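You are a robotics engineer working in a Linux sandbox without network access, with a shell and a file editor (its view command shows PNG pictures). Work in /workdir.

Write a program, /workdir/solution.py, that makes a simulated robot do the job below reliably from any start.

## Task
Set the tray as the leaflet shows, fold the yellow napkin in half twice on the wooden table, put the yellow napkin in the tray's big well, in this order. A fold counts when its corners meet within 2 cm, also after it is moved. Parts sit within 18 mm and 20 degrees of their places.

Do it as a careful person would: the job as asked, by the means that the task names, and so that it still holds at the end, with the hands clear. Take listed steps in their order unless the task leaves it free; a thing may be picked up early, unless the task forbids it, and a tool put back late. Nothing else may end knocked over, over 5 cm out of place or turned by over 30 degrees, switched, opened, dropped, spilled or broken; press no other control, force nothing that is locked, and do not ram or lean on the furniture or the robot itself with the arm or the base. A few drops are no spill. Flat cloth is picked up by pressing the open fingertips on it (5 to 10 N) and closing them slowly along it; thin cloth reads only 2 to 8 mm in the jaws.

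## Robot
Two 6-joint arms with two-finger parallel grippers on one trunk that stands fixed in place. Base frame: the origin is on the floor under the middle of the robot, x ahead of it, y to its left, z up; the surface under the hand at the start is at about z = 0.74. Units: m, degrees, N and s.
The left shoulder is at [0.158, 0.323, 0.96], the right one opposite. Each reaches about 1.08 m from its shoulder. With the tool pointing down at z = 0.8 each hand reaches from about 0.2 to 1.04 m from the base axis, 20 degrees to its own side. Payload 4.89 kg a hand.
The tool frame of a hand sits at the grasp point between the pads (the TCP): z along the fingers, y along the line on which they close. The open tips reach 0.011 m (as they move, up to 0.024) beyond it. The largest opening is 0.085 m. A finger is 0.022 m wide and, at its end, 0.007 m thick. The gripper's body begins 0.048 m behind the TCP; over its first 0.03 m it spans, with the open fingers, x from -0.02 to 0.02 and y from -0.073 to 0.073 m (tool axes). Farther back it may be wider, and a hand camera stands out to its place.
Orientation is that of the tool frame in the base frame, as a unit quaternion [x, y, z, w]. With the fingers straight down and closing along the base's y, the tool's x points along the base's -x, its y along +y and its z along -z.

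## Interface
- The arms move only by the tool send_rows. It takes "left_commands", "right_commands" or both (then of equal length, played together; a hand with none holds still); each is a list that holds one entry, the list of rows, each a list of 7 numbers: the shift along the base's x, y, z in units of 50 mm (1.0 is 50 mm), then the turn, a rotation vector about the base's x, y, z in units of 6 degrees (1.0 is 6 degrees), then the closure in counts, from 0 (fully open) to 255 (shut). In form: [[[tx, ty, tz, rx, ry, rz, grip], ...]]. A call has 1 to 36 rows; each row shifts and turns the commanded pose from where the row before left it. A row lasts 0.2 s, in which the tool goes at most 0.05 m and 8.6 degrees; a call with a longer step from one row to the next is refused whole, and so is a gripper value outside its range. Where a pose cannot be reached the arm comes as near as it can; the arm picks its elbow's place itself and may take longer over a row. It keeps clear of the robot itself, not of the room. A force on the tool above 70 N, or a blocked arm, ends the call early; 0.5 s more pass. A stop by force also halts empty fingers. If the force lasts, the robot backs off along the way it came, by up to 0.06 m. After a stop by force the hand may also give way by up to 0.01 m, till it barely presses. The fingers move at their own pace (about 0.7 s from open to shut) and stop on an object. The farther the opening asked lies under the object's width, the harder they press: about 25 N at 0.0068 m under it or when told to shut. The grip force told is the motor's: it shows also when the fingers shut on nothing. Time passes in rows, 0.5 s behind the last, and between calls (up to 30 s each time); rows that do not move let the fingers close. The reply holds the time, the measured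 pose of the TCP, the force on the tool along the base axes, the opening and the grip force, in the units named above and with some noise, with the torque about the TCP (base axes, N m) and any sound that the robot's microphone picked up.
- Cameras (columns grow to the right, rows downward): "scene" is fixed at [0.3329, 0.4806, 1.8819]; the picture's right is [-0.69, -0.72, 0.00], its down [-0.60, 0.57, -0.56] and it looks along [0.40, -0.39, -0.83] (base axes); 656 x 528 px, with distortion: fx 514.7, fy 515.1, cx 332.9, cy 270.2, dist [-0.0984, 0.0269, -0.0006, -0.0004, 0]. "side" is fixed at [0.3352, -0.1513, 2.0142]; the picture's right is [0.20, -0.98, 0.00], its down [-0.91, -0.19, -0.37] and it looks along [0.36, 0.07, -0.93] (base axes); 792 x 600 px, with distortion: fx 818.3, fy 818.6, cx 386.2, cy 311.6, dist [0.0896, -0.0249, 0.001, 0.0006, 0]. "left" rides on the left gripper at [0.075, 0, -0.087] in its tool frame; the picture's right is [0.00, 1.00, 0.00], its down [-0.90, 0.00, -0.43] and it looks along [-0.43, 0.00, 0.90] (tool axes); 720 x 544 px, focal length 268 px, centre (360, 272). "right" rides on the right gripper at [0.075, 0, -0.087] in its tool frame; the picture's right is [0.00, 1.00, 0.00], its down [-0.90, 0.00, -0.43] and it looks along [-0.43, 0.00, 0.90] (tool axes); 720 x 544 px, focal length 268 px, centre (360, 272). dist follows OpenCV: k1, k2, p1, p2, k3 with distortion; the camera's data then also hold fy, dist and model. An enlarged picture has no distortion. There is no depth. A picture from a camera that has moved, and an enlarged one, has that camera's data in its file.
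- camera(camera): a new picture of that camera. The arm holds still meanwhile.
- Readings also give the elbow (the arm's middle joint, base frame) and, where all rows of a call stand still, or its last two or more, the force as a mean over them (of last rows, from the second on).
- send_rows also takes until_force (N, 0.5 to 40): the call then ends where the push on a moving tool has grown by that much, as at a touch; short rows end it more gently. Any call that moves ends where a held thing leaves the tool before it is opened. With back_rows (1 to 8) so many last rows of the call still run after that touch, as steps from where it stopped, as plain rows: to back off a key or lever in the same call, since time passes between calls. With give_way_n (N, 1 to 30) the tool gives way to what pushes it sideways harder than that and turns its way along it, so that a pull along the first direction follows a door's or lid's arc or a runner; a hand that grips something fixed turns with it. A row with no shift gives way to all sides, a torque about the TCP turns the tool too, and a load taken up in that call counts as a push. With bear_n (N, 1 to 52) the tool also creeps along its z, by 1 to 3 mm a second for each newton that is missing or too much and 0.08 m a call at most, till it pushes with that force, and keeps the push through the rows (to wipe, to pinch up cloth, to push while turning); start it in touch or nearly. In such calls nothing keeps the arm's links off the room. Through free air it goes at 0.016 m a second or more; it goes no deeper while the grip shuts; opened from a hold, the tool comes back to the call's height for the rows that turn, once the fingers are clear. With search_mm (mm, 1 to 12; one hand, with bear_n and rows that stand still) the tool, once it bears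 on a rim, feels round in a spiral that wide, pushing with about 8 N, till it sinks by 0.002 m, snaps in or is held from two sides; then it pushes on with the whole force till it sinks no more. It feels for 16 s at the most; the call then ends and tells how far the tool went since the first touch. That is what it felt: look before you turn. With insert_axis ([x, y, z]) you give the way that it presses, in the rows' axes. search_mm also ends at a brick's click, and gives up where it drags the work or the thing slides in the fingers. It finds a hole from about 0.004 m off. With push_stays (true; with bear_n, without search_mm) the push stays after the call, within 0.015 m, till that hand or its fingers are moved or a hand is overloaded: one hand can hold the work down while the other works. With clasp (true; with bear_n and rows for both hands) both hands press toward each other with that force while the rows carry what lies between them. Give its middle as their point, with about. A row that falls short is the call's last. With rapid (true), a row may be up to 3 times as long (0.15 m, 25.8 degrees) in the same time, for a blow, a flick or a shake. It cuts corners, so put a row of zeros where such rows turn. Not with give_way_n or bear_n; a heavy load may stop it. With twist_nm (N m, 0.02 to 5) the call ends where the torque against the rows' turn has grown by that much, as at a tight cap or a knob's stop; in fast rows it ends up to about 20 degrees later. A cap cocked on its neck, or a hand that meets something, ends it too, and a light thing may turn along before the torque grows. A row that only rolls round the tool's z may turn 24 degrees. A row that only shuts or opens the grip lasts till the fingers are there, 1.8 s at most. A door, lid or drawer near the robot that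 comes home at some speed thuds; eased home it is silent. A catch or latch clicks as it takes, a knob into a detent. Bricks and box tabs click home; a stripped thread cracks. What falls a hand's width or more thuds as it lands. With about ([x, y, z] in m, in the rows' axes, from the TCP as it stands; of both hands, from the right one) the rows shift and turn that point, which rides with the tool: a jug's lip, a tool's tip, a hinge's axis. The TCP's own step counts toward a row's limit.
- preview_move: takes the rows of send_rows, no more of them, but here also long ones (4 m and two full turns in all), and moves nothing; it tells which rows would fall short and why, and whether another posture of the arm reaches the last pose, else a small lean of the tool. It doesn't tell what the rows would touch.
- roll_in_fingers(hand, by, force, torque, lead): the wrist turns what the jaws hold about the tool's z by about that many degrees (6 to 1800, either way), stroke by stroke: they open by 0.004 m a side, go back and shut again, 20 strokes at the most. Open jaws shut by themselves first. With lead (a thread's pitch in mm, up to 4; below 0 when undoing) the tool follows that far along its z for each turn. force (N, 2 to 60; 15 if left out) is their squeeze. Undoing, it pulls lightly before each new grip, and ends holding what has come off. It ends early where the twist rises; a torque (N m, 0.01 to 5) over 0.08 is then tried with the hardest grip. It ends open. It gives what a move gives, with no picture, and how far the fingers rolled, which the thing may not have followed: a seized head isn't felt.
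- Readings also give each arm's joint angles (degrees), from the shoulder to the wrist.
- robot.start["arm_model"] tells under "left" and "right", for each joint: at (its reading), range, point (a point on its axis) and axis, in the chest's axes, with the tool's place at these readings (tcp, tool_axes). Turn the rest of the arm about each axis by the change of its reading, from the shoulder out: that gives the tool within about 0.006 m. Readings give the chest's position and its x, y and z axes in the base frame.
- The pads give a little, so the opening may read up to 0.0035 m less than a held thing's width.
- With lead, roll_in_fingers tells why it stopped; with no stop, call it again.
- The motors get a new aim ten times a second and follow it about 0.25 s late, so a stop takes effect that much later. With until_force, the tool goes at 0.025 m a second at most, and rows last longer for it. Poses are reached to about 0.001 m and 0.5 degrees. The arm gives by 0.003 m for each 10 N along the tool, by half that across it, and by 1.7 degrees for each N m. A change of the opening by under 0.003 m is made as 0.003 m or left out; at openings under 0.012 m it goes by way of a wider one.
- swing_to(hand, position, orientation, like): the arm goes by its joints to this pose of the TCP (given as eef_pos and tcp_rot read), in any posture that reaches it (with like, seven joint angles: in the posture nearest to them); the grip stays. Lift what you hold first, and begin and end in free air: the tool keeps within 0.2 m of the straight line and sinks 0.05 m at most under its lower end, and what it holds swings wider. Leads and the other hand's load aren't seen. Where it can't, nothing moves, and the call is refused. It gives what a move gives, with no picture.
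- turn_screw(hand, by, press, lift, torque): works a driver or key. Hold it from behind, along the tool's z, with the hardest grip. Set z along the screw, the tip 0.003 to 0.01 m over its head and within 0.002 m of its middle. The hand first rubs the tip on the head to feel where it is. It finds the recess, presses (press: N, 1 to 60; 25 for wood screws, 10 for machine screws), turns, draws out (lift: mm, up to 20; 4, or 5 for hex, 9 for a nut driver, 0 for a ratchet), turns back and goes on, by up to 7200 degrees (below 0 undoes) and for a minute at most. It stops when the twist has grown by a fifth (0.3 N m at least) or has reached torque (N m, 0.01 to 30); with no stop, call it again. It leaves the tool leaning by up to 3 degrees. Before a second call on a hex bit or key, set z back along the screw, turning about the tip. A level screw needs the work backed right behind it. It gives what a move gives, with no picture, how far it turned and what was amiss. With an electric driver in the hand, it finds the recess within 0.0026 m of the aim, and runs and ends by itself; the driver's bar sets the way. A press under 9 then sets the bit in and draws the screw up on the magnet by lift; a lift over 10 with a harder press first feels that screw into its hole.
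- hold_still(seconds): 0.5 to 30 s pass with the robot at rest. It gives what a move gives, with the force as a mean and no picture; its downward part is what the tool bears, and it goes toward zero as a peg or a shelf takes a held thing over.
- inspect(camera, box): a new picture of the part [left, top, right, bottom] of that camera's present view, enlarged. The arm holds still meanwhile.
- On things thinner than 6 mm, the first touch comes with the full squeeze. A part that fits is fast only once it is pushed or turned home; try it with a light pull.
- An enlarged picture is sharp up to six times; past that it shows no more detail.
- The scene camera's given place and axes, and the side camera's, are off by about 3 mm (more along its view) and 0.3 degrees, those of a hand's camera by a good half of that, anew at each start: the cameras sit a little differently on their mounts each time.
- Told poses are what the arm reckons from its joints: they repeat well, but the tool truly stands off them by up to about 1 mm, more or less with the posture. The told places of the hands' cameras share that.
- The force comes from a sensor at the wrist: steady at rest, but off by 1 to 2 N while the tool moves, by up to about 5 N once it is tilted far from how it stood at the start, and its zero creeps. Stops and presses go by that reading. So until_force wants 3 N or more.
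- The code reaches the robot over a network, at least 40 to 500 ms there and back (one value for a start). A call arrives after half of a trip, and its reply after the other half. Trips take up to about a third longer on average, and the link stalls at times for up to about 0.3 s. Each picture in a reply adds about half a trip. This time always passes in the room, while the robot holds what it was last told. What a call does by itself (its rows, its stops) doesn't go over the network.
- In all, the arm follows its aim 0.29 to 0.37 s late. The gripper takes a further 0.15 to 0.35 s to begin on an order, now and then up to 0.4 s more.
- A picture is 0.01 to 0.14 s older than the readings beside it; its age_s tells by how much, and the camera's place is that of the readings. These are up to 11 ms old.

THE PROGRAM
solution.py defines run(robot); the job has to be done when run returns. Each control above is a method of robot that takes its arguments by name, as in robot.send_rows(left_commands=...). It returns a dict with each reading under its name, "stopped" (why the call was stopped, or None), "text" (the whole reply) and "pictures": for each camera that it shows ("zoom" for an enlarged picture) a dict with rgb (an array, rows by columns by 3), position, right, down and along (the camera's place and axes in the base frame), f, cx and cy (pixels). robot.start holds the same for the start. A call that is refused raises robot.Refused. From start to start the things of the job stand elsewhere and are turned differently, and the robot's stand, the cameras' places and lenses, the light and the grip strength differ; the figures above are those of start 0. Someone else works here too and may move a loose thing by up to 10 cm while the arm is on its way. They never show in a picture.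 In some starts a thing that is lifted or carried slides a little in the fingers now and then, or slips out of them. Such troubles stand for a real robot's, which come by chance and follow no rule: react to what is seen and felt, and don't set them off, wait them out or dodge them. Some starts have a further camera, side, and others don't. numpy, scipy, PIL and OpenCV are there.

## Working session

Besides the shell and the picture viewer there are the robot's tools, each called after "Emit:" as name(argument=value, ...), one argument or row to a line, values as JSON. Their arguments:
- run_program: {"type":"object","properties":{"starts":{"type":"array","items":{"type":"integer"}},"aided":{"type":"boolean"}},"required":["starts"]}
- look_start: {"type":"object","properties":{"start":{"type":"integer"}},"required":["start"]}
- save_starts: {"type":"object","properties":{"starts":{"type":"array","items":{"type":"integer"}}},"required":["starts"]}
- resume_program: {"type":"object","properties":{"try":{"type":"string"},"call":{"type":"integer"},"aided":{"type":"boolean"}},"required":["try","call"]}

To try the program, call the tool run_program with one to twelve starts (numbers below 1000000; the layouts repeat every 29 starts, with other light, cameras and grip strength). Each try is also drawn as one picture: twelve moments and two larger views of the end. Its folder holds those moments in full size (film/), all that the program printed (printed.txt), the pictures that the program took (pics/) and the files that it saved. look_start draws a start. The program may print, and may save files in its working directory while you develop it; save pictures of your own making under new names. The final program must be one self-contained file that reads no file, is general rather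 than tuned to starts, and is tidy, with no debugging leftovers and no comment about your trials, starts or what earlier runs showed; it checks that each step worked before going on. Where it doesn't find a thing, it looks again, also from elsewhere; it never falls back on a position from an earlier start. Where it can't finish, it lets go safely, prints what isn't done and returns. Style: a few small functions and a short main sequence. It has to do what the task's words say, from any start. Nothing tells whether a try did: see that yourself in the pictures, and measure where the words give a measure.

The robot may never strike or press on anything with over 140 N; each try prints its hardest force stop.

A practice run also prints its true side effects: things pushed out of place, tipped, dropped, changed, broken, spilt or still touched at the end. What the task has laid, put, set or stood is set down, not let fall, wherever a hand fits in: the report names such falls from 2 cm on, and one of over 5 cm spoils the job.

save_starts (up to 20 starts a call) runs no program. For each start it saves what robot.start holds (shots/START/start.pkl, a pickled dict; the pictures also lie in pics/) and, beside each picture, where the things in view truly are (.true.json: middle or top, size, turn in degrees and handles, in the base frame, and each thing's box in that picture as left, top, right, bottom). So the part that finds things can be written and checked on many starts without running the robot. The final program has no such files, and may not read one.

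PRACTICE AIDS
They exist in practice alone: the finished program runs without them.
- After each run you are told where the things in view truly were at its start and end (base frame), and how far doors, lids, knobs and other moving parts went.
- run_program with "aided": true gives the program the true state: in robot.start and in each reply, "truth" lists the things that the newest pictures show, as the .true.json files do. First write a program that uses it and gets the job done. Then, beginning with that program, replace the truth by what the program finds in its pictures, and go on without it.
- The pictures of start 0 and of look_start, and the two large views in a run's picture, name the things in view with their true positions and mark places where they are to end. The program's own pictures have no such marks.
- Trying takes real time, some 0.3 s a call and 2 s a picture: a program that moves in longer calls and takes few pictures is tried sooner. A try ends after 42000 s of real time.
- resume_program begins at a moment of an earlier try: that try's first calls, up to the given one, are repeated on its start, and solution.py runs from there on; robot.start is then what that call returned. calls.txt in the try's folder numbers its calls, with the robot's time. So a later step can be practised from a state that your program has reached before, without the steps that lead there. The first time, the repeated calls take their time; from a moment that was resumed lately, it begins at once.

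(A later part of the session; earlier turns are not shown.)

```bash
cd /workdir && cat src/1_arms.py src/4_tray.py src/6_main.py
```

```text
"""Sets the dessert tray as its leaflet shows, folds the napkin twice and lays it in the big well."""
from dataclasses import dataclass
from itertools import product

import cv2
import numpy as np
from scipy.ndimage import map_coordinates
from scipy.spatial.transform import Rotation

HANDS = ("left", "right")
TABLE_Z = 0.74
FLOOR_Z = 0.745
RIM_Z = 0.758
OPEN = 0.085
HOVER = 0.1


class Trouble(Exception):
    """A step that cannot be finished."""


# ---------------------------------------------------------------- geometry
# A place is [x, y, yaw]. A hand's pose is [x, y, z, yaw, lean x, lean y]: it looks toward yaw,
# closes across it, and its fingers point away from straight down by the lean vector (degrees).

def unit(angle):
    return np.stack([np.cos(np.radians(angle)), np.sin(np.radians(angle))], -1)


def bearing(vector):
    return float(np.degrees(np.arctan2(vector[1], vector[0])))


def wrap(angle, period=360.0):
    return (angle + period / 2) % period - period / 2


def norm(vector):
    return np.linalg.norm(vector, axis=-1)


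def ramp(value, low, high):
    return np.clip((value - low) / (high - low), 0.0, 1.0)


def lifted(xy, z):
    return np.concatenate([xy, np.broadcast_to(z, np.shape(xy)[:-1])[..., None]], -1)


def grid(middle, half, step):
    steps = np.arange(-round(half / step), round(half / step) + 1) * step
    return np.stack(np.meshgrid(steps, steps), -1).reshape(-1, 2) + middle[:2]


def from_frame(place, points):
    """Points given as (ahead, left) of a place, in the base frame."""
    return place[:2] + np.asarray(points) @ unit(place[2] + np.array([0, 90]))


def moved(place, ahead=0.0, left=0.0, turn=0.0):
    return np.array([*from_frame(place, [ahead, left]), place[2] + turn])


def to_frame(place, points):
    return (np.asarray(points)[..., :2] - place[:2]) @ unit(place[2] + np.array([0, 90])).T


def rotation(pose):
    lean = Rotation.from_rotvec([pose[5], -pose[4], 0.0], degrees=True)
    return lean * Rotation.from_euler("z", pose[3], degrees=True) * Rotation.from_quat([0, 1, 0, 0])


def pose_of(place, turn):
    along = turn.apply([0, 0, 1])
    lean = along[:2] / max(norm(along[:2]), 1e-9) * np.degrees(np.arccos(np.clip(-along[2], -1, 1)))
    spin = Rotation.from_rotvec([-lean[1], lean[0], 0.0], degrees=True) * turn
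    return np.array([*place, bearing(spin.apply([-1, 0, 0])), *lean])


def shifted(pose, dz=0.0, dxy=(0.0, 0.0)):
    return pose + np.array([*dxy, dz, 0.0, 0.0, 0.0])


def tip_length(width):
    """How far the fingertips reach beyond the TCP at this opening."""
    return np.sqrt(0.057 ** 2 - (width / 2 - 0.0055) ** 2) - 0.0325


def tip_pose(xy, z, yaw, lean, width):
    """The pose that has the fingertips round xy with their lowest corner at height z."""
    pose = np.array([*xy, z, yaw, *lean], float)
    x, y, along = rotation(pose).as_matrix().T
    pose[:2] -= (tip_length(width) - 0.005) * along[:2]
    pose[2] += -tip_length(width) * along[2] + 0.011 * abs(x[2]) + (width / 2 + 0.007) * abs(y[2])
    return pose


def hand_balls(pose, width):
    """Balls (centres, radii) that cover the fingers, the gripper, its camera and the wrist."""
    tip = tip_length(width)
    balls = [(0, 0, -0.085, 0.04), (0, 0, -0.13, 0.045), (0, 0, -0.18, 0.05), (0, 0, -0.24, 0.06), (0.08, 0, -0.095, 0.03)]
    for side in (1, -1):
        balls += [(0, side * (width / 2 + 0.002), tip - 0.008, 0.011), (0, side * (width / 2 + 0.008), tip - 0.035, 0.015),
                  (0, side * (width / 4 + 0.032), -0.04, 0.018), (0, side * 0.053, -0.065, 0.02)]
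    balls = np.array(balls)
    return pose[:3] + rotation(pose).apply(balls[:, :3]), balls[:, 3]


# ---------------------------------------------------------------- arms

class Arms:
    """Moves the two arms and keeps their newest readings."""

    def __init__(self, robot):
        self.robot, self.reply = robot, robot.start
        chest = np.array(robot.start["chest position"])
        self.base = {"left": chest + [0.06, 0.42, 0], "right": chest + [0.06, -0.42, 0]}
        self.opening = {hand: self.width(hand) for hand in HANDS}

    def width(self, hand):
        return self.reply[hand + "_gripper_width"]

    def outward(self, hand, xy):
        return bearing(xy[:2] - self.base[hand][:2])

    def pose(self, hand):
        return pose_of(self.reply[hand + "_eef_pos"], Rotation.from_quat(self.reply[hand + "_tcp_rot"]))

    def _posture(self, hand, pose):
        """The arm's bearing, and its stretch from the shoulder to the first wrist joint."""
        along = rotation(pose).apply([0, 0, 1])
        wrist = pose[:3] - 0.242 * along - self.base[hand]
        aside = np.degrees(np.arcsin(min(1.0, 0.134 / norm(wrist[:2]))))
        pan = bearing(wrist) + (aside if hand == "left" else -aside)
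        link = np.array([-along[2], along[:2] @ unit(pan)])
        return pan, norm([wrist[:2] @ unit(pan), wrist[2]] - 0.1 * link / norm(link))

    def reaches(self, hand, pose):
        pan, stretch = self._posture(hand, pose)
        return 0.25 < stretch < 0.806 and abs(wrap(pose[3] - pan)) < 160

    def within_reach(self, hand, pose):
        """The pose, drawn toward the shoulder as far as the arm needs it."""
        for _ in range(4):
            excess = self._posture(hand, pose)[1] - 0.809
            if excess <= 0:
                break
            pose = shifted(pose, 0, -excess * unit(self.outward(hand, pose)))
        return pose

    def _unwound(self, hand, pose):
        pan = self._posture(hand, pose)[0]
        return np.array([*pose[:3], pan + wrap(pose[3] - pan), *pose[4:]])

    def send(self, rows, **options):
        """Plays rows of (shift, turn, opening) for each hand; returns why they were stopped, or None."""
        for first in range(0, len(next(iter(rows.values()))), 36):
            commands = {hand + "_commands": [[[*map(float, shift / 0.05), *map(float, turn / 6),
                                               float(np.clip(255 * (1 - width / OPEN), 0, 255))]
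                                              for shift, turn, width in steps[first:first + 36]]] for hand, steps in rows.items()}
            self.reply = self.robot.send_rows(**commands, **options)
            if self.reply["stopped"]:
                break
        return self.reply["stopped"]

    def move(self, ways, speed=0.2, opening=None, **options):
        """Takes each hand through its list of poses, the hands in step; returns why it was stopped, or None."""
        if opening is not None:
            self.opening.update({hand: opening for hand in ways})
        ways = {hand: np.array([self._unwound(hand, pose) for pose in [self.pose(hand), *(self.within_reach(hand, p) for p in way)]])
                for hand, way in ways.items()}
        legs = np.abs([np.diff(way, axis=0) for way in ways.values()])
        need = np.maximum(norm(legs[..., :3]) / (0.2 * speed), (legs[..., 3] + norm(legs[..., 4:])) / 8).max(0)
        marks = np.concatenate([[0], np.cumsum(np.maximum(np.ceil(need), 1))])
        rows = {}
        for hand, way in ways.items():
            poses = np.array([np.interp(np.arange(marks[-1] + 1), marks, column) for column in way.T]).T
            poses = [poses[0], *(self.within_reach(hand, pose) for pose in poses[1:])]
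            rows[hand] = [(b[:3] - a[:3], (rotation(b) * rotation(a).inv()).as_rotvec(degrees=True), self.opening[hand])
                          for a, b in zip(poses, poses[1:])]
        stopped = self.send(rows, **options)
        if not stopped and any(norm(self.pose(hand)[:3] - way[-1, :3]) > 0.012 for hand, way in ways.items()):
            return "the arm fell short"
        return stopped

    def go(self, ways, speed=0.2, opening=None):
        """A move through free air, which has to arrive."""
        stopped = self.move(ways, speed, opening)
        if stopped:
            raise Trouble(stopped)

    def rise(self, hands):
        self.go({hand: [shifted(self.pose(hand), 0.02), shifted(self.pose(hand), HOVER)] for hand in hands}, 0.12)

    def jaws(self, hands, width, shift=(0.0, 0.0), steps=1, **options):
        """Brings the fingers to this opening while the hands shift by so much."""
        self.opening.update({hand: width for hand in hands})
        return self.send({hand: [(np.array([*shift, 0.0]) / steps, np.zeros(3), w)
                                 for w in np.linspace(self.width(hand), width, steps + 1)[1:]] for hand in hands}, **options)

    def view(self, camera):
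        return View(self.robot.camera(camera=camera)["pictures"][camera])

    def view_pose(self, hand, xy, height, yaw=None):
        """A pose whose camera, this high over the table, has xy in the clear part of its picture."""
        yaw = self.outward(hand, xy) if yaw is None else yaw
        for pitch in range(0, 35, 5):
            pose = np.array([0, 0, 0, yaw, *(pitch * unit(yaw))], float)
            camera = [*(xy - height * np.tan(np.radians(pitch + 5)) * unit(yaw)), TABLE_Z + height]
            pose[:3] = camera - rotation(pose).apply([0.075, 0, -0.087])
            if self.reaches(hand, pose):
                break
        return pose


# ---------------------------------------------------------------- setting the tray

@dataclass
class Grip:
    """How a hand holds a part: its yaw against the part's, and its lean ahead and aside."""
    name: str
    part: Part
    hand: str
    turn: float
    pitch: float
    roll: float = 0.0

    def pose(self, place, foot):
        yaw = place[2] + self.turn
        return tip_pose(from_frame(place, [self.part.ahead, 0]), foot + self.part.tips, yaw,
                        self.pitch * unit(yaw) + self.roll * unit(yaw + 90), self.part.width)

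    def resembles(self, other):
        return (self.name, self.hand) == (other.name, other.hand) and abs(wrap(self.turn - other.turn, 180)) < 35

    def holds(self, arms):
        return abs(arms.width(self.hand) - self.part.width) < 0.005


def toppled(room, name):
    return room.parts[name] is not PARTS[name]


def aim_for(room, name):
    """The place and foot height that the leaflet gives a part; a toppled one first goes into the empty well."""
    if toppled(room, name):
        return moved(room.tray, WELL, 0.04, 100 - room.parts[name].turns[0]), FLOOR_Z
    support, (ahead, left, turn), rise = SETTING[name]
    origin = room.tray if support == "tray" else np.array([*room.places[support][:2], room.tray[2]])
    return moved(origin, ahead, left, turn), FLOOR_Z + rise


def strain(room, grip, place, foot, discs):
    """How awkward this grip is at this place; infinite where the hand cannot get there."""
    pose = grip.pose(place, foot)
    wrist = pose[:3] - 0.242 * rotation(pose).apply([0, 0, 1])
    if not room.arms.reaches(grip.hand, shifted(pose, 0.025)) or to_frame(room.tray, wrist)[1] < -0.09:
        return np.inf
    opening = grip.part.opening
    gap = room.clearance(pose, opening, discs)
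    cloth = room.from_heap(from_frame(pose[[0, 1, 3]], [[0, opening / 2], [0, -opening / 2]])).min()
    twist = abs(wrap(pose[3] - room.arms.outward(grip.hand, pose)))
    tight = np.inf if gap < -0.006 else 2500 * max(0.0, 0.012 - gap) + 30 * ramp(cloth, 0.02, 0.0)
    return grip.pitch + 4 * abs(grip.roll) + 0.05 * twist + tight


def meets_rim(room, grip, place, foot):
    """Whether an open fingertip would come down on a rim of the tray."""
    tips = list(product((-0.009, 0, 0.009), np.array([-1, 1]) * (grip.part.opening / 2 + 0.003)))
    frame = moved(place, grip.part.ahead, 0, grip.turn)
    return foot + grip.part.tips < RIM_Z and room.from_rims(from_frame(frame, tips)).min() < 0.005


def grips(room, name, hand, place, foot, leans):
    """The hand's possible grips of a part with their strains, the easiest first."""
    discs = room.discs(but=name)
    options = [Grip(name, room.parts[name], hand, turn, *lean) for turn, lean in product(room.parts[name].turns, leans)]
    options = [grip for grip in options if not meets_rim(room, grip, place, foot)]
    strains = [strain(room, grip, place, foot, discs) + 20 * sum(map(grip.resembles, room.misses)) for grip in options]
    return [(strains[k], options[k]) for k in np.argsort(strains) if strains[k] < np.inf]


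def easiest_way(room, grip, aim, foot):
    """Of the aim's turns that look alike, the one at which the grip is easiest, with its strain."""
    discs = room.discs(but=grip.name)
    discs = discs[norm(discs[:, :2] - aim[:2]) > 0.02] if foot > TABLE_Z else discs
    aims = [aim + [0, 0, turn] for turn in range(0, 360, grip.part.shape.period or 15)]
    return min(((strain(room, grip, place, foot, discs), place) for place in aims), key=lambda way: way[0])


def direct_plan(room, name, place, foot):
    """The right hand's easiest way to take a part from this place to the tray: strain, grip and aim."""
    aim, aim_foot = aim_for(room, name)
    plans = [(np.inf, None, None)]
    for pitch in (0, 10, 20):
        for cost, grip in grips(room, name, "right", place, foot, [(pitch, 0)])[:2]:
            more, turned = easiest_way(room, grip, aim, aim_foot)
            plans.append((cost + more, grip, turned))
    return min(plans, key=lambda plan: plan[0])


def relay_plan(room, name):
    """A grip and a free spot of the table, for a part that cannot go to the tray in one move."""
    leans = list(product((0, 10, 20, 26, 32), (0, 4, -4) if name in ("saucer", "rest") else (0, 8, -8, 16, -16)))
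    options = [option for hand in HANDS for option in grips(room, name, hand, room.places[name], room.feet[name], leans)[:2]]
    spots = room.spots(0.02, 0.05)
    spots = spots[room.ground(spots) == TABLE_Z]
    free = room.free_round(spots) - (0.06 if name == "spoon" else 0.03)
    for _, grip in sorted(options, key=lambda option: option[0]):
        far = np.max([norm(spots - room.arms.base[hand][:2]) for hand in (grip.hand, "right")], 0)
        plans = []
        for k in [k for k in np.argsort(np.maximum(far, 0.88) - np.minimum(free, 0.05)) if free[k] > 0.008][:12]:
            for turn in (0, 180) if grip.part.shape.period else (0,):
                spot = np.array([*spots[k], room.arms.outward("right", spots[k]) + grip.part.turns[0] + turn])
                cost, spot = easiest_way(room, grip, spot, TABLE_Z)
                if cost < np.inf and (name != "spoon" or room.free_round(from_frame(spot, [[0.085, 0]]))[0] > 0.025):
                    plans.append((cost + direct_plan(room, name, spot, TABLE_Z)[0], tuple(spot)))
            if plans and min(plans)[0] < 60:
                break
        if plans and min(plans)[0] < np.inf:
            return grip, np.array(min(plans)[1])
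    return None, None


def freer_place(room, name):
    """The shift that slides a part away from what hems it in, and nearer to the robot if it lies far out."""
    body, shifts = room.discs_of(name), grid(np.zeros(2), 0.09, 0.015)
    shifts = shifts[(norm(shifts) > 0.025) & (norm(shifts) < 0.1)]
    points = body[:, :2] + np.linspace(0, 1, 7)[1:, None, None, None] * shifts[:, None]
    gaps = (room.free_round(points.reshape(-1, 2), but=name).reshape(points.shape[:3]) - body[:, 2]).min(2)
    far = np.min([norm(room.places[name][:2] + shifts - base[:2]) for base in room.arms.base.values()], 0)
    return shifts[np.argmax(3 * np.minimum(gaps.min(0), 0.004) + np.minimum(gaps[-1], 0.03) - np.maximum(far, 0.88) - 0.1 * norm(shifts))]


def slide_free(room, name):
    """Presses a fingertip on a low part that no grip can take, and slides it to where one can."""
    arms, place, discs, shift, ways = room.arms, room.places[name], room.discs(but=name), freer_place(room, name), []
    spot = from_frame(place, [room.parts[name].ahead, 0]) + 0.005 * unit(bearing(shift))
    for hand, lean, yaw in product(HANDS, (0, 20, 30, 38, 46), range(0, 360, 30)):
        out = arms.outward(hand, place)
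        pose = tip_pose(spot, room.feet[name] + room.parts[name].height, out + yaw, lean * unit(out), 0.0)
        if arms.reaches(hand, shifted(pose, 0.01)) and hand_balls(pose, 0.0)[0][4, 2] > TABLE_Z + 0.05:
            gap = min(room.clearance(shifted(pose, 0, share * shift), 0.0, discs) for share in np.linspace(0, 1, 4))
            rim = room.from_rims(from_frame(np.array([*spot, pose[3]]), list(product((-0.011, 0.011), (-0.007, 0.007))))).min()
            ways.append((min(gap, 0.015) + min(rim, 0.004) - 0.0001 * lean, gap, hand, pose))
    _, gap, hand, pose = max(ways, key=lambda way: way[0], default=(0, -1, 0, 0))
    if gap < -0.006 or name in ("glass", "pot"):
        raise Trouble(f"no hand can take the {name}")
    room.make_way(hand)
    room.travel(hand, shifted(pose, HOVER), 0.0)
    arms.go({hand: [shifted(pose, 0.05), shifted(pose, 0.008)]}, 0.1)
    arms.move({hand: [shifted(pose, -0.012)]}, 0.02, until_force=4)
    arms.move({hand: [shifted(arms.pose(hand), 0, shift)]}, 0.025, until_force=15)
    arms.rise([hand])
    room.misses.clear()
    room.seek(name, place[:2] + shift)


def sighted(room, view, name, place, foot):
    """The part's exact place if the view shows it at about this one, else None."""
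    for shape in filter(None, (room.parts[name].shape, room.parts[name].close)):
        match, score = shape.refine([view], shape.refine([view], place, foot)[0], foot)
        if score > shape.good:
            break
    return match if score > 0.4 * shape.good else None


def find_again(room, name, view):
    """Searches for a part that is not where it was thought to be, in this view first."""
    room.set_down.discard(name)
    if not room.spot(name, [view], grid(room.places[name], 0.14, 0.004)):
        room.seek(name, room.places[name])


def relocate(room, name, view):
    """Notes where a part that was set down truly is."""
    place = sighted(room, view, name, room.places[name], room.feet[name])
    if place is None:
        find_again(room, name, view)
    else:
        room.places[name] = place


def pick(room, grip):
    """Closes in on a part, looking again at each height; tells whether it is held."""
    arms, hand, name, part = room.arms, grip.hand, grip.name, grip.part
    planned, foot = room.places[name], room.feet[name]
    room.make_way(hand)
    room.travel(hand, shifted(grip.pose(planned, foot), HOVER), part.opening)
    for rise in (part.height - part.tips + 0.012, 0.0, None):
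        view = arms.view(hand)
        place = sighted(room, view, name, room.places[name], foot)
        if place is None or norm(place[:2] - room.places[name][:2]) > (0.015 if rise else 0.01 + 0.15 * part.height):
            break
        if rise is None:
            arms.jaws([hand], 0.0)
            if grip.holds(arms):
                room.misses.clear()
                return True
            arms.jaws([hand], part.opening)
            break
        room.places[name] = place
        pose = shifted(grip.pose(place, foot), rise)
        arms.move({hand: [pose]}, 0.12) if rise else arms.move({hand: [pose]}, 0.025, until_force=5)
        if norm(arms.pose(hand)[:3] - pose[:3]) > 0.005:
            break
    arms.go({hand: [shifted(arms.pose(hand), 0.02), shifted(grip.pose(planned, foot), HOVER)]}, 0.12)
    room.misses.append(grip)
    find_again(room, name, arms.view(hand))
    return False


def follow_tray(room, view):
    """Takes note if the tray, with what is on it, stands elsewhere than was thought."""
    place, score = TRAY.find([view], grid(room.tray, 0.15, 0.015), FLOOR_Z, room.tray[2] + np.arange(-30, 31, 6))
    if score > max(0.8, TRAY.score([view], room.tray[None], FLOOR_Z, TRAY.blur)[0] + 0.3):
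        for name in (name for name in room.places if room.feet[name] > TABLE_Z):
            old = room.places[name]
            room.places[name] = np.array([*from_frame(place, to_frame(room.tray, old)), old[2] + place[2] - room.tray[2]])
        room.tray = place


def seat(arms, hand, pose, recessed):
    """Lowers the held part till it touches; where it lands on a rim, feels round for the recess."""
    steps = [(0, 0), (1, 0), (-1, 0), (0, 1), (0, -1), (2, 0), (-2, 0), (1, 1), (-1, -1), (1, -1), (-1, 1), (3, 0), (-3, 0), (0, 0)]
    for step in steps:
        aim = shifted(pose, 0, 0.003 * np.array(step) @ unit(pose[3] + np.array([0, 90])))
        arms.move({hand: [np.array([*arms.pose(hand)[:2], pose[2] + 0.011, *pose[3:]]), shifted(aim, 0.011)]}, 0.06)
        arms.move({hand: [shifted(aim, -0.008)]}, 0.012, until_force=3.5)
        if not recessed or arms.pose(hand)[2] < pose[2] + 0.002:
            return


def carry(room, grip, aim, foot):
    """Takes the held part to the aim and sets it down by touch."""
    arms, hand, name = room.arms, grip.hand, grip.name
    start = arms.pose(hand)
    high = start[2] - grip.pose(room.places[name], room.feet[name])[2]
    room.set_down.discard(name)
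    arms.go({hand: [shifted(start, 0.03), shifted(start, HOVER)]}, 0.12)
    room.travel(hand, shifted(grip.pose(aim, foot), HOVER), speed=0.16)
    view, pose = arms.view(hand), grip.pose(aim, foot)
    offset = arms.pose(hand) - pose
    held = sighted(room, view, name, aim + [*offset[:2], 0], foot + offset[2] - high)
    slide = 0.0 if held is None else (held[:2] - aim[:2] - offset[:2]) @ unit(pose[3])
    if foot > TABLE_Z:
        before = aim_for(room, name)[0]
        follow_tray(room, view)
        aim = aim + aim_for(room, name)[0] - before
    pose = shifted(grip.pose(aim, foot), high, -slide * unit(pose[3]))
    if arms.move({hand: [shifted(pose, 0.08), shifted(pose, 0.015)]}, 0.025, until_force=6):
        raise Trouble(f"the {name} has touched down too early")
    seat(arms, hand, pose, foot > FLOOR_Z)
    if not grip.holds(arms):
        raise Trouble(f"the {name} has slipped out")
    room.places[name], room.feet[name] = aim, foot
    room.set_down.add(name)
    arms.jaws([hand], min(grip.part.opening, grip.part.width + 0.016))
    arms.go({hand: [shifted(arms.pose(hand), 0.04), shifted(pose, HOVER)]}, 0.15)
    relocate(room, name, arms.view(hand))


def tip_over(room, grip):
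    """Lifts a toppled part, gives it a quarter turn between the fingers' line and sets it down again."""
    arms, hand, name = room.arms, grip.hand, grip.name
    start, middle = arms.pose(hand), lifted(room.places[name][:2], room.feet[name] + grip.part.height / 2)
    held, poses = rotation(start).inv().apply(middle - start[:3]), []
    for pitch in np.linspace(grip.pitch, 35, 5):
        pose = np.array([0, 0, 0, start[3], *(pitch * unit(start[3]))])
        poses.append(pose + [*(lifted(middle[:2], FLOOR_Z + 0.045) - rotation(pose).apply(held)), 0, 0, 0])
    arms.go({hand: poses}, 0.08)
    arms.move({hand: [shifted(poses[-1], -0.042)]}, 0.015, until_force=3.5)
    arms.jaws([hand], grip.part.opening, steps=4)
    arms.rise([hand])
    room.seek(name, middle)


def in_place(room, name, tolerance):
    if name not in room.set_down or room.feet[name] == TABLE_Z or toppled(room, name):
        return False
    miss, period = room.places[name] - aim_for(room, name)[0], PARTS[name].shape.period
    return norm(miss[:2]) < tolerance and (not period or abs(wrap(miss[2], period)) < 8)


def bring(room, name):
    """Takes a part to its place on the tray, or a step nearer to it if it cannot go there in one move."""
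    part, place, (aim, foot) = room.parts[name], room.places[name], aim_for(room, name)
    askew, turn = min((abs(wrap(place[2] + turn - aim[2] - part.turns[0])), turn) for turn in part.turns)
    if toppled(room, name) and norm(place[:2] - aim[:2]) < 0.02 and askew < 15:
        grip = Grip(name, part, "right", turn, -62)
        if pick(room, grip):
            tip_over(room, grip)
        return
    cost, grip, aim = direct_plan(room, name, place, room.feet[name])
    if cost > 75:
        (grip, aim), foot = relay_plan(room, name), TABLE_Z
    if grip is None or (len(room.misses) > 3 and name not in ("glass", "pot")):
        slide_free(room, name)
    elif pick(room, grip):
        carry(room, grip, aim, foot)


def look_over(room):
    """Notes where the tray and the topmost parts on it truly are."""
    view = room.look(from_frame(room.tray, [0.08, 0]), 0.25, "right")
    follow_tray(room, view)
    for name in sorted(room.set_down - {SETTING[top][0] for top in room.places if room.feet[top] > FLOOR_Z}):
        relocate(room, name, view)


def set_part(room, name):
    """Goes on with a part till it is seen in its place, or till it has been lost and found again."""
    for _ in range(9):
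        if name not in room.places:
            room.seek(name)
        try:
            bring(room, name)
        except Trouble as trouble:
            print("Trying again:", trouble)
            last = min((room.arms.pose(hand) for hand in HANDS), key=lambda pose: pose[2])
            room.let_go()
            room.seek(name, last)
            return
        if in_place(room, name, 0.009):
            return
    raise Trouble(f"the {name} could not be brought to its place")


def set_tray(room):
    """Sets, in the leaflet's order, the parts that are not in their places, and looks the tray over after each."""
    for _ in range(len(SETTING) + 8):
        if room.set_down:
            look_over(room)
        astray = [name for name in SETTING if not in_place(room, name, 0.014)]
        if not astray:
            return
        set_part(room, astray[0])
    raise Trouble(f"the {astray[0]} would not stay in its place")


# ---------------------------------------------------------------- the job

def run(robot):
    room = Room(robot)
    steps = [("find the things", Room.survey),
             ("set the tray", set_tray),
             ("fold the napkin twice and put it in the big well", fold_and_lay),
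             ("see that the tray is still set", set_tray)]
    for done, (_, step) in enumerate(steps):
        try:
            step(room)
        except (Trouble, robot.Refused) as trouble:
            room.let_go()
            print(f"Stopped, as {trouble}. Not done:", "; ".join(text for text, _ in steps[done:]))
            return
    print("The tray is set and the folded napkin lies in its big well.")
```

```bash
cd /workdir && cat src/5_napkin.py
```

```text
# ---------------------------------------------------------------- folding the napkin
# To take an edge flat, the hands slide it a little over the table's edge and close on its faces.

SIDE = 0.312
OVERHANG = 0.018
INSET = 0.019
SIDES = {"left": 1, "right": -1}


class Cloth(View):
    """A view redrawn as a map of the table top, in which the napkin's checks are joined to one patch."""
    STEP, ORIGIN = 0.002, np.array([-0.06, -0.585])

    def __init__(self, room, view):
        def disc(size):
            return cv2.getStructuringElement(cv2.MORPH_ELLIPSE, (size, size))

        self.place, self.focal, self.table = view.place, view.focal, room.table
        cells = np.moveaxis(np.mgrid[:320, :586], 0, -1) * self.STEP + self.ORIGIN
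        points = lifted(from_frame(room.table, cells), TABLE_Z + 0.002)
        free = (cells[..., 0] > 0.003) & (room.from_leaflet(points.reshape(-1, 3)).reshape(cells.shape[:2]) > 0.005)
        seen = view.at("seen", points)
        checks = cv2.morphologyEx(np.uint8((view.at("checks", points) * seen > 0.5) & free), cv2.MORPH_OPEN, disc(3))
        patch = np.uint8((view.at("cloth", points) * seen > 0.5) & free) & cv2.dilate(checks, disc(29)) | checks
        patch = cv2.morphologyEx(cv2.medianBlur(patch, 3), cv2.MORPH_OPEN, np.ones((3, 3)))
        patch = cv2.morphologyEx(patch, cv2.MORPH_CLOSE, disc(19))
        self.maps = {"seen": seen, "cloth": np.float32(patch)}
        rims = cv2.findContours(cv2.morphologyEx(patch, cv2.MORPH_OPEN, disc(7)), cv2.RETR_EXTERNAL, cv2.CHAIN_APPROX_NONE)[0]
        rim = max(rims, key=cv2.contourArea, default=np.zeros((0, 1, 2), int))
        self.rim = points[rim[:, 0, 1], rim[:, 0, 0], :2]

    def at(self, colour, points):
        cells = (to_frame(self.table, points) - self.ORIGIN) / self.STEP
        return map_coordinates(self.maps[colour], np.moveaxis(cells, -1, 0), order=1)

    def widened(self, margin):
        return self.rim + margin * (self.rim - self.rim.mean(0)) / norm(self.rim - self.rim.mean(0))[:, None]

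    def lies_still(self, later):
        """Whether the napkin's rim fits a later view here about as well as anywhere near."""
        shifts = grid(np.zeros(2), 0.1, 0.01)
        inner, outer = (self.widened(margin)[::4] + shifts[:, None] for margin in (-0.01, 0.01))
        seen = later.at("seen", inner) * later.at("seen", outer)
        fits = ((later.at("cloth", inner) - later.at("cloth", outer)) * seen).sum(1) / (seen.sum(1) + 10)
        return fits[norm(shifts) < 0.012].max() > max(0.2, fits.max() - 0.15)

    def corners(self):
        """The right-angled corners with their scores; the cloth lies between a corner's yaw and its left."""
        places = np.concatenate([lifted(self.rim[::2], yaw) for yaw in range(0, 360, 10)])
        scores, found = CORNER.score([self], places, TABLE_Z, CORNER.blur), []
        while scores.max() > 0.5:
            found.append(CORNER.refine([self], places[scores.argmax()]))
            scores[norm(places[:, :2] - places[scores.argmax(), :2]) < 0.04] = 0
        return [(place, score) for place, score in found if score > CORNER.good]


def look_at_napkin(room, height):
    """A view that shows the whole napkin."""
    for aim in (room.napkin, *(from_frame(room.table, spot) for spot in ((0.15, 0.1), (0.15, 0.4), (0.15, -0.25)))):
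        for _ in range(4):
            cloth = Cloth(room, room.look(aim, height, yaw=room.table[2]))
            if len(cloth.rim) < 130:
                break
            low, high = np.percentile(to_frame(room.table, cloth.rim), [0, 100], axis=0)
            room.napkin = from_frame(room.table, (low + high) / 2)
            if (cloth.at("seen", cloth.widened(0.012)) < 0.5).sum() < 3:
                return cloth
            height = min(height + 0.08, 0.44)
            aim = room.napkin - max(0.0, (high[0] - low[0]) / 2 - 0.3 * height) * unit(room.table[2])
    raise Trouble("the napkin was not found")


def packet(rim, yaw):
    """The box round a folded napkin: its place, turned about like yaw, and its size ahead and to the left."""
    turn = cv2.minAreaRect(rim.astype(np.float32))[2]
    frame = np.array([0.0, 0.0, yaw + wrap(turn - yaw, 90)])
    low, high = np.percentile(to_frame(frame, rim), [2, 98], axis=0)
    return np.array([*from_frame(frame, (low + high) / 2), frame[2]]), high - low


def near_edge(views, edge, length, reach):
    """The true place and length of the napkin's edge that lies about here; None if a corner of it does not show."""
    ends = []
    for view, side in zip(views, SIDES.values()):
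        points = grid(from_frame(edge, [0, side * length / 2]), reach, 0.004)
        place, score = CORNER.find([view], points, yaws=edge[2] - 45 - 45 * side + np.arange(-20, 21, 10))
        if score < CORNER.good:
            return None
        ends.append(place[:2])
    turn = wrap(bearing(ends[1] - ends[0]) + 90 - edge[2])
    if abs(turn) < 12 and abs(norm(ends[1] - ends[0]) - length) < 0.025:
        return np.array([*np.mean(ends, 0), edge[2] + turn]), norm(ends[1] - ends[0])
    return None


def lies_flat(views, edge, length):
    """Whether both sides of the napkin run straight back from the corners of this edge."""
    def fit(view, side):
        inner, outer = (from_frame(edge, [[ahead, side * (length / 2 + out)] for ahead in np.linspace(0.01, 0.12, 23)])
                        for out in (-0.009, 0.009))
        return np.mean(view.at("cloth", inner) - view.at("cloth", outer))

    return min(map(fit, views, SIDES.values())) > 0.7


def fingertips(arms, hand, place, point):
    """The pose with the shut fingertips on the table at this point of a place, leaning as far as the arm needs it."""
    xy = from_frame(place, point)
    for lean in range(0, 37, 2):
        pose = tip_pose(xy, TABLE_Z, place[2], lean * unit(arms.outward(hand, xy)), 0.0)
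        if arms.reaches(hand, pose):
            break
    return pose


def drag(arms, presses, places):
    """Draws the pressing fingertips along as the frame of their points goes through the places."""
    places = np.concatenate([np.linspace(a, b, 7)[1:] for a, b in zip(places, places[1:])])
    ways = {hand: [fingertips(arms, hand, place, point) for place in places] for hand, point in presses.items()}
    arms.move({hand: [shifted(pose, arms.pose(hand)[2] - way[0][2]) for pose in way] for hand, way in ways.items()}, 0.07, bear_n=5)


def slide(room, cloth, presses, places):
    """Presses on the cloth at points given in a frame of its own, and takes that frame through the places."""
    arms = room.arms
    poses = {hand: fingertips(arms, hand, places[0], point) for hand, point in presses.items()}
    approach(room, {hand: shifted(pose, 0.08) for hand, pose in poses.items()}, 0.0)
    if not all(cloth.lies_still(Cloth(room, arms.view(hand))) for hand in poses):
        raise Trouble("the napkin has moved")
    arms.go({hand: [shifted(pose, 0.016)] for hand, pose in poses.items()}, 0.12)
    for hand, pose in poses.items():
        arms.move({hand: [shifted(pose, -0.005)]}, 0.02, until_force=4)
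    drag(arms, presses, places)
    room.napkin = from_frame(places[-1], to_frame(places[0], room.napkin))


def overhang(room, bench, cloth, presses, places, length, reach):
    """Slides an edge of the napkin up to the table's, measures it and draws it this far over; returns the bench there and its length."""
    arms, short = room.arms, moved(bench, 0.025)
    slide(room, cloth, presses, [*places, short])
    eyes = [min(presses, key=lambda hand: norm(presses[hand] - np.array([0, side * length / 2]))) for side in SIDES.values()]
    views = {hand: Cloth(room, arms.view(hand)) for hand in sorted(set(eyes))}
    found = near_edge([views[hand] for hand in eyes], short, length, 0.03)
    if not found and norm(places[0][:2] - short[:2]) > 0.03:
        raise Trouble("the napkin's edge did not come along straight")
    edge, length = found or (short, length)
    bench = moved(bench, 0, to_frame(bench, edge)[1])
    drag(arms, {hand: to_frame(edge, from_frame(short, point)) for hand, point in presses.items()}, [edge, moved(bench, -reach)])
    arms.rise(presses)
    return bench, length


def approach(room, poses, opening):
    """Brings one hand, or both in turn, to these poses."""
    order = sorted(poses, key=lambda hand: norm(room.arms.pose(hand)[:3] - poses[hand][:3]))
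    room.make_way(order[0])
    for hand in order:
        room.travel(hand, poses[hand], opening)


def elbow_room(room, hand, points, reach):
    """How far these points lie inside the part of the table where the hand can work."""
    ahead, left = to_frame(room.table, points).T
    return np.min([reach - norm(points - room.arms.base[hand][:2]), ahead - 0.015, 0.56 - ahead, 0.56 - left,
                   room.from_leaflet(lifted(points, TABLE_Z)) - 0.04, to_frame(room.tray, points)[:, 1] - 0.14], 0)


def slide_plan(room, rim, found):
    """The hand, corner and goal of the slide that spreads the napkin and brings two of its corners into reach."""
    plans = []
    for (corner, score), hand in product(found, HANDS):
        start, tail = corner[:2] + 0.03 * unit(corner[2] + 45), rim[norm(rim - corner[:2]).argmax()]
        goals = room.spots(0.015, 0.03)
        goals = goals[norm(goals - tail) > max(1.36 * SIDE, norm(start - tail) + 0.01)]
        half = (goals - tail) / norm(goals - tail)[:, None] * SIDE / np.sqrt(2)
        square = [goals - 0.865 * half + side for side in (half, half @ [[0, 1], [-1, 0]], -half, half @ [[0, -1], [1, 0]])]
        pairs = [np.min([elbow_room(room, "left", left, 0.93), elbow_room(room, "right", right, 0.925),
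                         (left - right) @ unit(room.table[2] + 90) - 0.12], 0) for left, right in zip(square, square[1:] + square[:1])]
        track = np.min([elbow_room(room, hand, start + share * (goals - start), 0.99) for share in np.linspace(0, 1, 6)], 0)
        worth = np.minimum(np.max(pairs, 0), 0.04) + 0.3 * score - 0.1 * norm(goals - start) + np.minimum(track, 0.01)
        worth[(track < -0.005) | (to_frame(room.table, goals - half)[:, 0] < 0.17)] = -np.inf
        if len(goals):
            plans.append((worth.max(), hand, start, goals[worth.argmax()]))
    worth, *plan = max(plans, key=lambda plan: plan[0], default=[-np.inf])
    if worth == -np.inf:
        raise Trouble("no corner of the napkin can be pulled")
    return plan


def end_presses(length):
    return {hand: (0.034, side * (length / 2 - 0.027)) for hand, side in SIDES.items()}


def free_edge(room, found):
    """The middle, looking into the cloth, and the length of a whole edge that lies straight and in reach; else None."""
    edges = []
    for (left, first), (right, second) in product(found, found):
        along, length = bearing(right[:2] - left[:2]), norm(right[:2] - left[:2])
        edge = np.array([*(left[:2] + right[:2]) / 2, room.table[2] + wrap(along + 90 - room.table[2])])
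        if (min(first, second) > 0.8 and -0.025 < length - SIDE < 0.016 and abs(edge[2] - room.table[2]) < 75
                and max(abs(wrap(left[2] - along)), abs(wrap(right[2] - 90 - along))) < 14
                and all(elbow_room(room, hand, from_frame(edge, [point]), 1.0) > -0.01 for hand, point in end_presses(length).items())):
            edges.append((first + second - 5 * abs(length - SIDE), edge, length))
    return max(edges, key=lambda edge: edge[0])[1:] if edges else None


def felt_edge(room, edge):
    """The seen edge of the table, moved to where a fingertip gently meets it."""
    arms, hand = room.arms, room.nearer_hand(edge[:2])
    pose = tip_pose(from_frame(edge, [-0.028, 0]), TABLE_Z - 0.016, edge[2], (0, 0), 0.0)
    approach(room, {hand: shifted(pose, HOVER)}, 0.0)
    arms.go({hand: [shifted(pose, 0.03)]}, 0.1)
    if arms.move({hand: [pose]}, 0.025, until_force=4):
        raise Trouble("the table's edge is not where it was seen")
    if arms.move({hand: [shifted(pose, 0, 0.028 * unit(edge[2]))]}, 0.006, until_force=3):
        edge = moved(edge, to_frame(edge, arms.pose(hand))[0] + 0.011)
    arms.go({hand: [pose, shifted(pose, HOVER)]}, 0.1)
    return edge


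def workplace(room):
    """The point of the table's near edge at which neither arm is cramped or overstretched."""
    def awkward(place):
        near = [norm(from_frame(place, [-0.26, 0.14 * side]) - room.arms.base[hand][:2]) for hand, side in SIDES.items()]
        far = [norm(from_frame(place, [0.2, 0.06 * side]) - room.arms.base[hand][:2]) for hand, side in SIDES.items()]
        return max(far) - 2 * min(*near, 0.43)

    place = min((moved(room.table, 0, left) for left in np.arange(0.02, 0.3, 0.01)), key=awkward)
    for height in (0.22, 0.3):
        edge, score = EDGE.refine([room.look(from_frame(place, [0.06, 0]), height, yaw=place[2])], place)
        if score > EDGE.good:
            return felt_edge(room, moved(edge, 0, to_frame(edge, place)[1]))
    raise Trouble("the table's edge was not found")


@dataclass
class Hold:
    """A hand's hold on the napkin's near edge: how far to the left, and how far its fingers point inward."""
    hand: str
    left: float
    splay: float

    def pose(self, frame, ahead, height, lean, width=0.0):
        """The pose that leans ahead and has the inner edge of the lower fingertip at this point of the frame."""
        side = SIDES[self.hand]
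        turn = Rotation.from_euler("xyz", [-self.splay * side, -lean, frame[2]], degrees=True) * rotation([0, 0, 0, -90 * side, 0, 0])
        tip = turn.apply([0, -side * width / 2, tip_length(width)])
        return pose_of([*from_frame(frame, [ahead, self.left]), TABLE_Z + height] - tip, turn)


def draw(arms, holds, frame, way, speed, width=0.0, **options):
    """Takes the holds along a way of (ahead, height, least lean), leaning farther where an arm needs it."""
    def pose(hold, ahead, height, least):
        poses = [hold.pose(frame, ahead, height, lean, width) for lean in range(least, max(least, 60) + 1, 5)]
        return next((pose for pose in poses if arms.reaches(hold.hand, pose)), poses[-1])

    stopped = arms.move({hold.hand: [pose(hold, *point) for point in way] for hold in holds}, speed, width, **options)
    if stopped:
        raise Trouble(stopped)


def scoop(room, bench, holds):
    """Lifts the overhanging edge on the lower fingers and closes on it."""
    arms, width, lean = room.arms, 0.056, 74
    approach(room, {hold.hand: hold.pose(bench, -0.02, 0.1, 0, width) for hold in holds}, width)
    gap = 0.002 + 0.011 * np.sin(np.radians(holds[0].splay))
    draw(arms, holds, bench, [(-0.06, 0.04, lean), (-0.045, -0.032, lean), (-0.015, -0.032, lean)], 0.12, width)
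    draw(arms, holds, bench, [(-gap, -0.032, lean), (-gap, -0.022, lean), (-gap - 0.002, -0.012, lean), (-gap - 0.002, 0.001, lean)],
         0.025, width, until_force=12)
    steps = np.linspace(width, 0, 9)
    arms.send({hold.hand: [((hold.pose(bench, 0, 0, lean, b) - hold.pose(bench, 0, 0, lean, a))[:3], np.zeros(3), max(0.0, b - 0.012))
                           for a, b in zip(steps, [*steps[1:], 0.0])] for hold in holds})
    if not all(0.0007 < arms.width(hold.hand) < 0.012 for hold in holds):
        raise Trouble("the napkin's edge was not caught")


def lay_down(arms, holds, frame, ahead, height, lean):
    """Sets the held edge down, lifts the upper fingers and draws the lower ones out from under it."""
    draw(arms, holds, frame, [(ahead + 0.04, height + 0.025, lean), (ahead + 0.01, height + 0.003, lean), (ahead, height, lean)], 0.08)
    draw(arms, holds, frame, [(ahead, height, lean)] * 3, 0.1, 0.02)
    draw(arms, holds, frame, [(ahead - 0.035, height, lean)], 0.05, 0.02)
    draw(arms, holds, frame, [(ahead - 0.05, height + 0.03, lean), (ahead - 0.05, 0.13, 0)], 0.15, 0.02)


def lay_out(room, bench, holds, length, shake):
    """Lets the held napkin hang and lays its lower half on the table; returns that half's edge, and whether it lies flat."""
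    arms = room.arms
    draw(arms, holds, bench, [(0.08, 0.2, 20), (0.05, 0.32, 10), (0.012, 0.32, 10)], 0.15)
    if shake:
        draw(arms, holds, bench, [(0.05, 0.34, 10), (0.095, 0.34, 10)] * 4 + [(0.05, 0.34, 10)] + [(0.012, 0.32, 10)] * 8, 0.24)
    draw(arms, holds, bench, [(0.047, 0.285, 10), (0.112, 0.255, 15), (0.187, 0.2, 20),
                              (0.217, 0.13, 25), (0.212, 0.08, 25), (0.162, 0.06, 25)], 0.12)
    views = [Cloth(room, arms.view(hand)) for hand in SIDES]
    found = near_edge(views, moved(bench, 0.04), length, 0.04)
    return found or (moved(bench, 0.03), length), bool(found) and lies_flat(views, *found)


def fold(room, bench, length):
    """Takes the overhanging edge, stretches it, lays the napkin out and sets the held corners on the other two."""
    arms, doubled = room.arms, length < 0.7 * SIDE
    holds = [Hold(hand, side * (length / 2 - INSET), 12 if doubled else 0) for hand, side in SIDES.items()]
    scoop(room, bench, holds)
    draw(arms, holds, bench, [(0.01, 0.04, 70)], 0.15)
    if not doubled:
        length = max(length, SIDE - 0.003)
        holds = [Hold(hand, side * (length / 2 - INSET), 0) for hand, side in SIDES.items()]
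    for attempt in range(5):
        (edge, lower), flat = lay_out(room, bench, holds, length, shake=attempt > 0)
        if flat and (doubled or attempt > 1 or lower > SIDE - 0.008):
            break
    if doubled:
        edge = moved(edge, 0, (length - lower) / 2)
    lay_down(arms, holds, edge, OVERHANG - 0.002, 0.016 if doubled else 0.011, 55)
    room.napkin = from_frame(edge, [SIDE / 4, 0])


def halve(room, bench, cloth):
    """Folds the napkin once; while no edge of it lies free, spreads it by a corner instead."""
    found = cloth.corners()
    free = free_edge(room, found)
    if free:
        edge, length = free
        fold(room, *overhang(room, bench, cloth, end_presses(length), [edge], length, OVERHANG))
    else:
        hand, start, goal = slide_plan(room, cloth.rim, found)
        slide(room, cloth, {hand: (0, 0)}, lifted(np.array([start, goal]), room.arms.outward(hand, start)))
        room.arms.rise([hand])
        room.napkin = goal + 0.2 * unit(bearing(cloth.rim.mean(0) - goal))


def quarter(room, bench, cloth):
    """Turns the halved napkin's left end toward the table's edge and folds it again."""
    place, size = packet(cloth.rim, bench[2])
    if size[0] > size[1]:
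        place, size = place + [0, 0, 90], size[::-1]
    pivot = from_frame(bench, [0.025 + size[1] / 2, 0])
    middles = [place, *(np.array([*pivot, yaw]) for yaw in np.linspace(place[2], bench[2] + 90, 7)[:-1])]
    ends = [moved(middle, 0, size[1] / 2, -90) for middle in middles]
    fold(room, *overhang(room, bench, cloth, {"left": (0.045, 0), "right": (size[1] - 0.055, 0)}, ends, size[0], OVERHANG))


def lay_in_well(room, bench, cloth):
    """Lifts the folded napkin by its four corners and lays it out along the diagonal of the big well."""
    arms, (place, size) = room.arms, packet(cloth.rim, bench[2])
    follow_tray(room, room.look(room.tray[:2], 0.36, "right"))
    bench, length = overhang(room, bench, cloth, {"right": (0.05, 0)}, [moved(place, -size[0] / 2)], size[1], 0.024)
    hold = Hold("right", 0.026 - length / 2, 20)
    scoop(room, bench, [hold])
    draw(arms, [hold], bench, [(0.01, 0.04, 70), (0.05, 0.12, 40)], 0.12)
    hold.splay -= 45
    draw(arms, [hold], bench, [(0.08, 0.23, 0)], 0.12)
    hold.left, well = 0.01, moved(room.tray, WELL, 0, -45)
    draw(arms, [hold], well, [(0.1, 0.23, 0)], 0.15)
    draw(arms, [hold], well, [(0.11, 0.18, 0), (0.07, 0.137, 15)], 0.1)
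    lay_down(arms, [hold], well, -0.072, 0.02, 40)
    room.napkin = well[:2]


def draw_in(room, cloth, brink, folded):
    """Slides a napkin that hangs over the table's edge at these points back onto the table."""
    low, high = np.percentile(to_frame(room.table, brink)[:, 1], [0, 100])
    place, presses = moved(room.table, 0, (low + high) / 2), end_presses(high - low)
    if high - low < 0.25:
        middle, size = packet(cloth.rim, room.table[2])
        place = moved(middle, size[0] / 2 - 0.05) if folded else moved(place, 0.035)
        presses = {room.nearer_hand(place[:2]): (0, 0)}
    slide(room, cloth, presses, [place, moved(place, 0.055)])
    room.arms.rise(presses)


def folds_in(room, rim):
    """How often the napkin is folded in half, by its shape."""
    size = packet(rim, room.tray[2])[1]
    if cv2.contourArea(rim.astype(np.float32)) < 0.86 * size.prod() or abs(min(size) - SIDE / 2) > 0.025:
        return 0
    return 2 if abs(max(size) - SIDE / 2) < 0.03 else int(abs(max(size) - SIDE) < 0.03)


def fold_and_lay(room):
    """Folds the napkin twice and lays it in the well, looking after each step at what is left to do."""
    bench, tried = workplace(room), 0
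    for _ in range(18):
        cloth = look_at_napkin(room, 0.24 if tried > 1 else 0.34)
        folds, brink = folds_in(room, cloth.rim), cloth.rim[to_frame(room.table, cloth.rim)[:, 0] < 0.005]
        if tried > 2 and room.ground(room.napkin) > TABLE_Z:
            if folds == 2 and norm(room.napkin - from_frame(room.tray, [WELL, 0])) < 0.035:
                return
            raise Trouble("the napkin does not lie neatly in the well")
        folds = folds if folds <= tried else 0
        try:
            if len(brink) > 10:
                draw_in(room, cloth, brink, tried > 1)
            else:
                tried = max(tried, folds + 1)
                (halve, quarter, lay_in_well)[folds](room, bench, cloth)
        except Trouble as trouble:
            print("Trying again:", trouble)
            room.let_go()
    raise Trouble("the napkin could not be " + ("folded", "folded a second time", "laid in the well")[folds])
```

```bash
cd /workdir && ls; ls runs | tr '\n' ' '; echo; ls shots | tr '\n' ' '; echo; cat geo.py | head -60; cat lg.py; cat mk.sh; ls runs/048_start28 runs/048_start28/pics; nproc
```

```text
cm.py
cmap.py
data.py
dev
edit1.py
ev.py
ev2.py
ev3.py
ev4.py
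ev5.py
ev6.py
ev7.py
ev8.py
fd.py
fe.py
final_041.py
final_048.py
fl.py
geo.py
ik.py
ik2.py
last.py
lay.py
lg.py
mk.sh
mont.py
nt.sh
oa.py
oc.py
ol.py
pics
pp.py
pv.py
runs
sh.py
shots
so.py
so2.py
solution.py
sq.py
src
src_032
src_037
src_041
src_048
start0
tr.py
tv.py
002_start0 003_start0 004_start0 004_start3 005_start3 006_start0 007_start0 008_start0 009_start0 010_start0 011_start0 012_start1 012_start11 012_start12 012_start14 012_start18 012_start2 012_start4 012_start5 012_start6 012_start7 012_start8 012_start9 013_start7 014_start11 014_start13 014_start15 014_start16 014_start17 014_start18 014_start19 014_start3 014_start8 014_start9 015_start0 016_start11 016_start13 016_start15 016_start16 016_start17 016_start18 016_start19 016_start3 016_start8 016_start9 017_start13 018_start13 019_start13 020_start13 021_start13 022_start13 023_start13 024_start13 025_start13 026_start0 026_start1 026_start11 026_start12 026_start16 026_start18 026_start2 026_start3 026_start4 026_start5 026_start6 026_start9 027_start0 027_start1 027_start12 027_start18 027_start3 027_start4 027_start6 027_start9 028_start9 029_start9 030_start9 031_start9 032_start0 032_start18 032_start2 032_start3 032_start5 032_start6 032_start7 032_start8 033_start18 033_start4 034_start18 035_start18 036_start18 037_start10 037_start11 037_start14 037_start15 037_start17 037_start7 038_start7 039_start7 040_start7 041_start13 041_start14 041_start16 041_start17 041_start19 041_start2 042_start20 042_start21 042_start22 042_start23 042_start24 043_start20 044_start20 045_start24 046_start24 047_start20 048_start25 048_start26 048_start27 048_start28 048_start310 
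0 1 10 11 12 13 14 15 16 17 18 19 2 3 4 5 6 7 8 9 
import numpy as np, cv2, json, pickle
def load(f):
    p={k:(np.array(v) if isinstance(v,list) else v) for k,v in json.load(open(f.replace('.png','.json'))).items()}
    p['rgb']=cv2.imread(f)[...,::-1].copy(); return p
def project(p,P):
    d=np.asarray(P,float)-p['position']; z=d@p['along']
    x=d@p['right']/z; y=d@p['down']/z
    if 'dist' in p:
        k1,k2,p1,p2,k3=p['dist']; r=x*x+y*y; g=1+k1*r+k2*r*r+k3*r**3
        x,y=x*g+2*p1*x*y+p2*(r+2*x*x), y*g+p1*(r+2*y*y)+2*p2*x*y
    return np.stack([p['f']*x+p['cx'],p.get('fy',p['f'])*y+p['cy']],-1)
def ortho(p,c,yaw,w,h,res,z):
    # up = table's forward (yaw), right = to the right
    f=np.array([np.cos(yaw),np.sin(yaw),0]); r=np.array([np.sin(yaw),-np.cos(yaw),0])
    u=(np.arange(int(w/res))-int(w/res)/2)*res; v=(np.arange(int(h/res))-int(h/res)/2)*res
    P=np.array([c[0],c[1],z])+u[None,:,None]*r-v[:,None,None]*f
    uv=project(p,P).astype(np.float32)
    return cv2.remap(p['rgb'],uv[...,0],uv[...,1],cv2.INTER_CUBIC)
import pickle, cv2, numpy as np, glob
def load(run):
    L = pickle.load(open(f'{run}/log.pkl','rb'))
    for e in L:
        e['run']=run
    return L
def pic(e):
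    p = dict(e['pic']); p['rgb'] = cv2.imdecode(p['rgb'], 1); return p
def tru(e, name):
    for t in e['truth'] or []:
        if t['name']==name or (name=='napkin' and 'napkin' in t['name']): return t
def sheet(ims, path, cols=4, scale=1.0):
    ims=[cv2.resize(i,None,fx=scale,fy=scale,interpolation=cv2.INTER_AREA) for i in ims]
    h=max(i.shape[0] for i in ims); w=max(i.shape[1] for i in ims); rows=-(-len(ims)//cols)
    S=np.zeros((rows*h,cols*w,3),np.uint8)
    for k,i in enumerate(ims): S[k//cols*h:k//cols*h+i.shape[0],k%cols*w:k%cols*w+i.shape[1]]=i
    cv2.imwrite(path,S[...,::-1])
def label(im,t):
    im=np.ascontiguousarray(im); cv2.putText(im,t,(4,18),0,.6,(255,0,255),2); return im
def proj(p,P):
    d=np.array(P)-p['position']; z=d@p['along']; return np.stack([p['f']*(d@p['right'])/z+p['cx'],p['f']*(d@p['down'])/z+p['cy']],-1)
#!/bin/sh
# ./mk.sh [dev files]: traced build;  ./mk.sh final: the plain program
cd /workdir
if [ "$1" = final ]; then cat src/*.py > solution.py; else cat src/*.py $(for m in "$@"; do echo dev/$m.py; done) dev/wrap.py > solution.py; fi
python -c "import solution"
runs/048_start28:
calls.txt
film
film.png
pics
printed.txt
solution.py

runs/048_start28/pics:
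000_left.json
000_left.png
000_right.json
000_right.png
000_scene.json
000_scene.png
000_side.json
000_side.png
001_right.json
001_right.png
005_right.json
005_right.png
009_left.json
009_left.png
011_left.json
011_left.png
015_right.json
015_right.png
019_left.json
019_left.png
2
```

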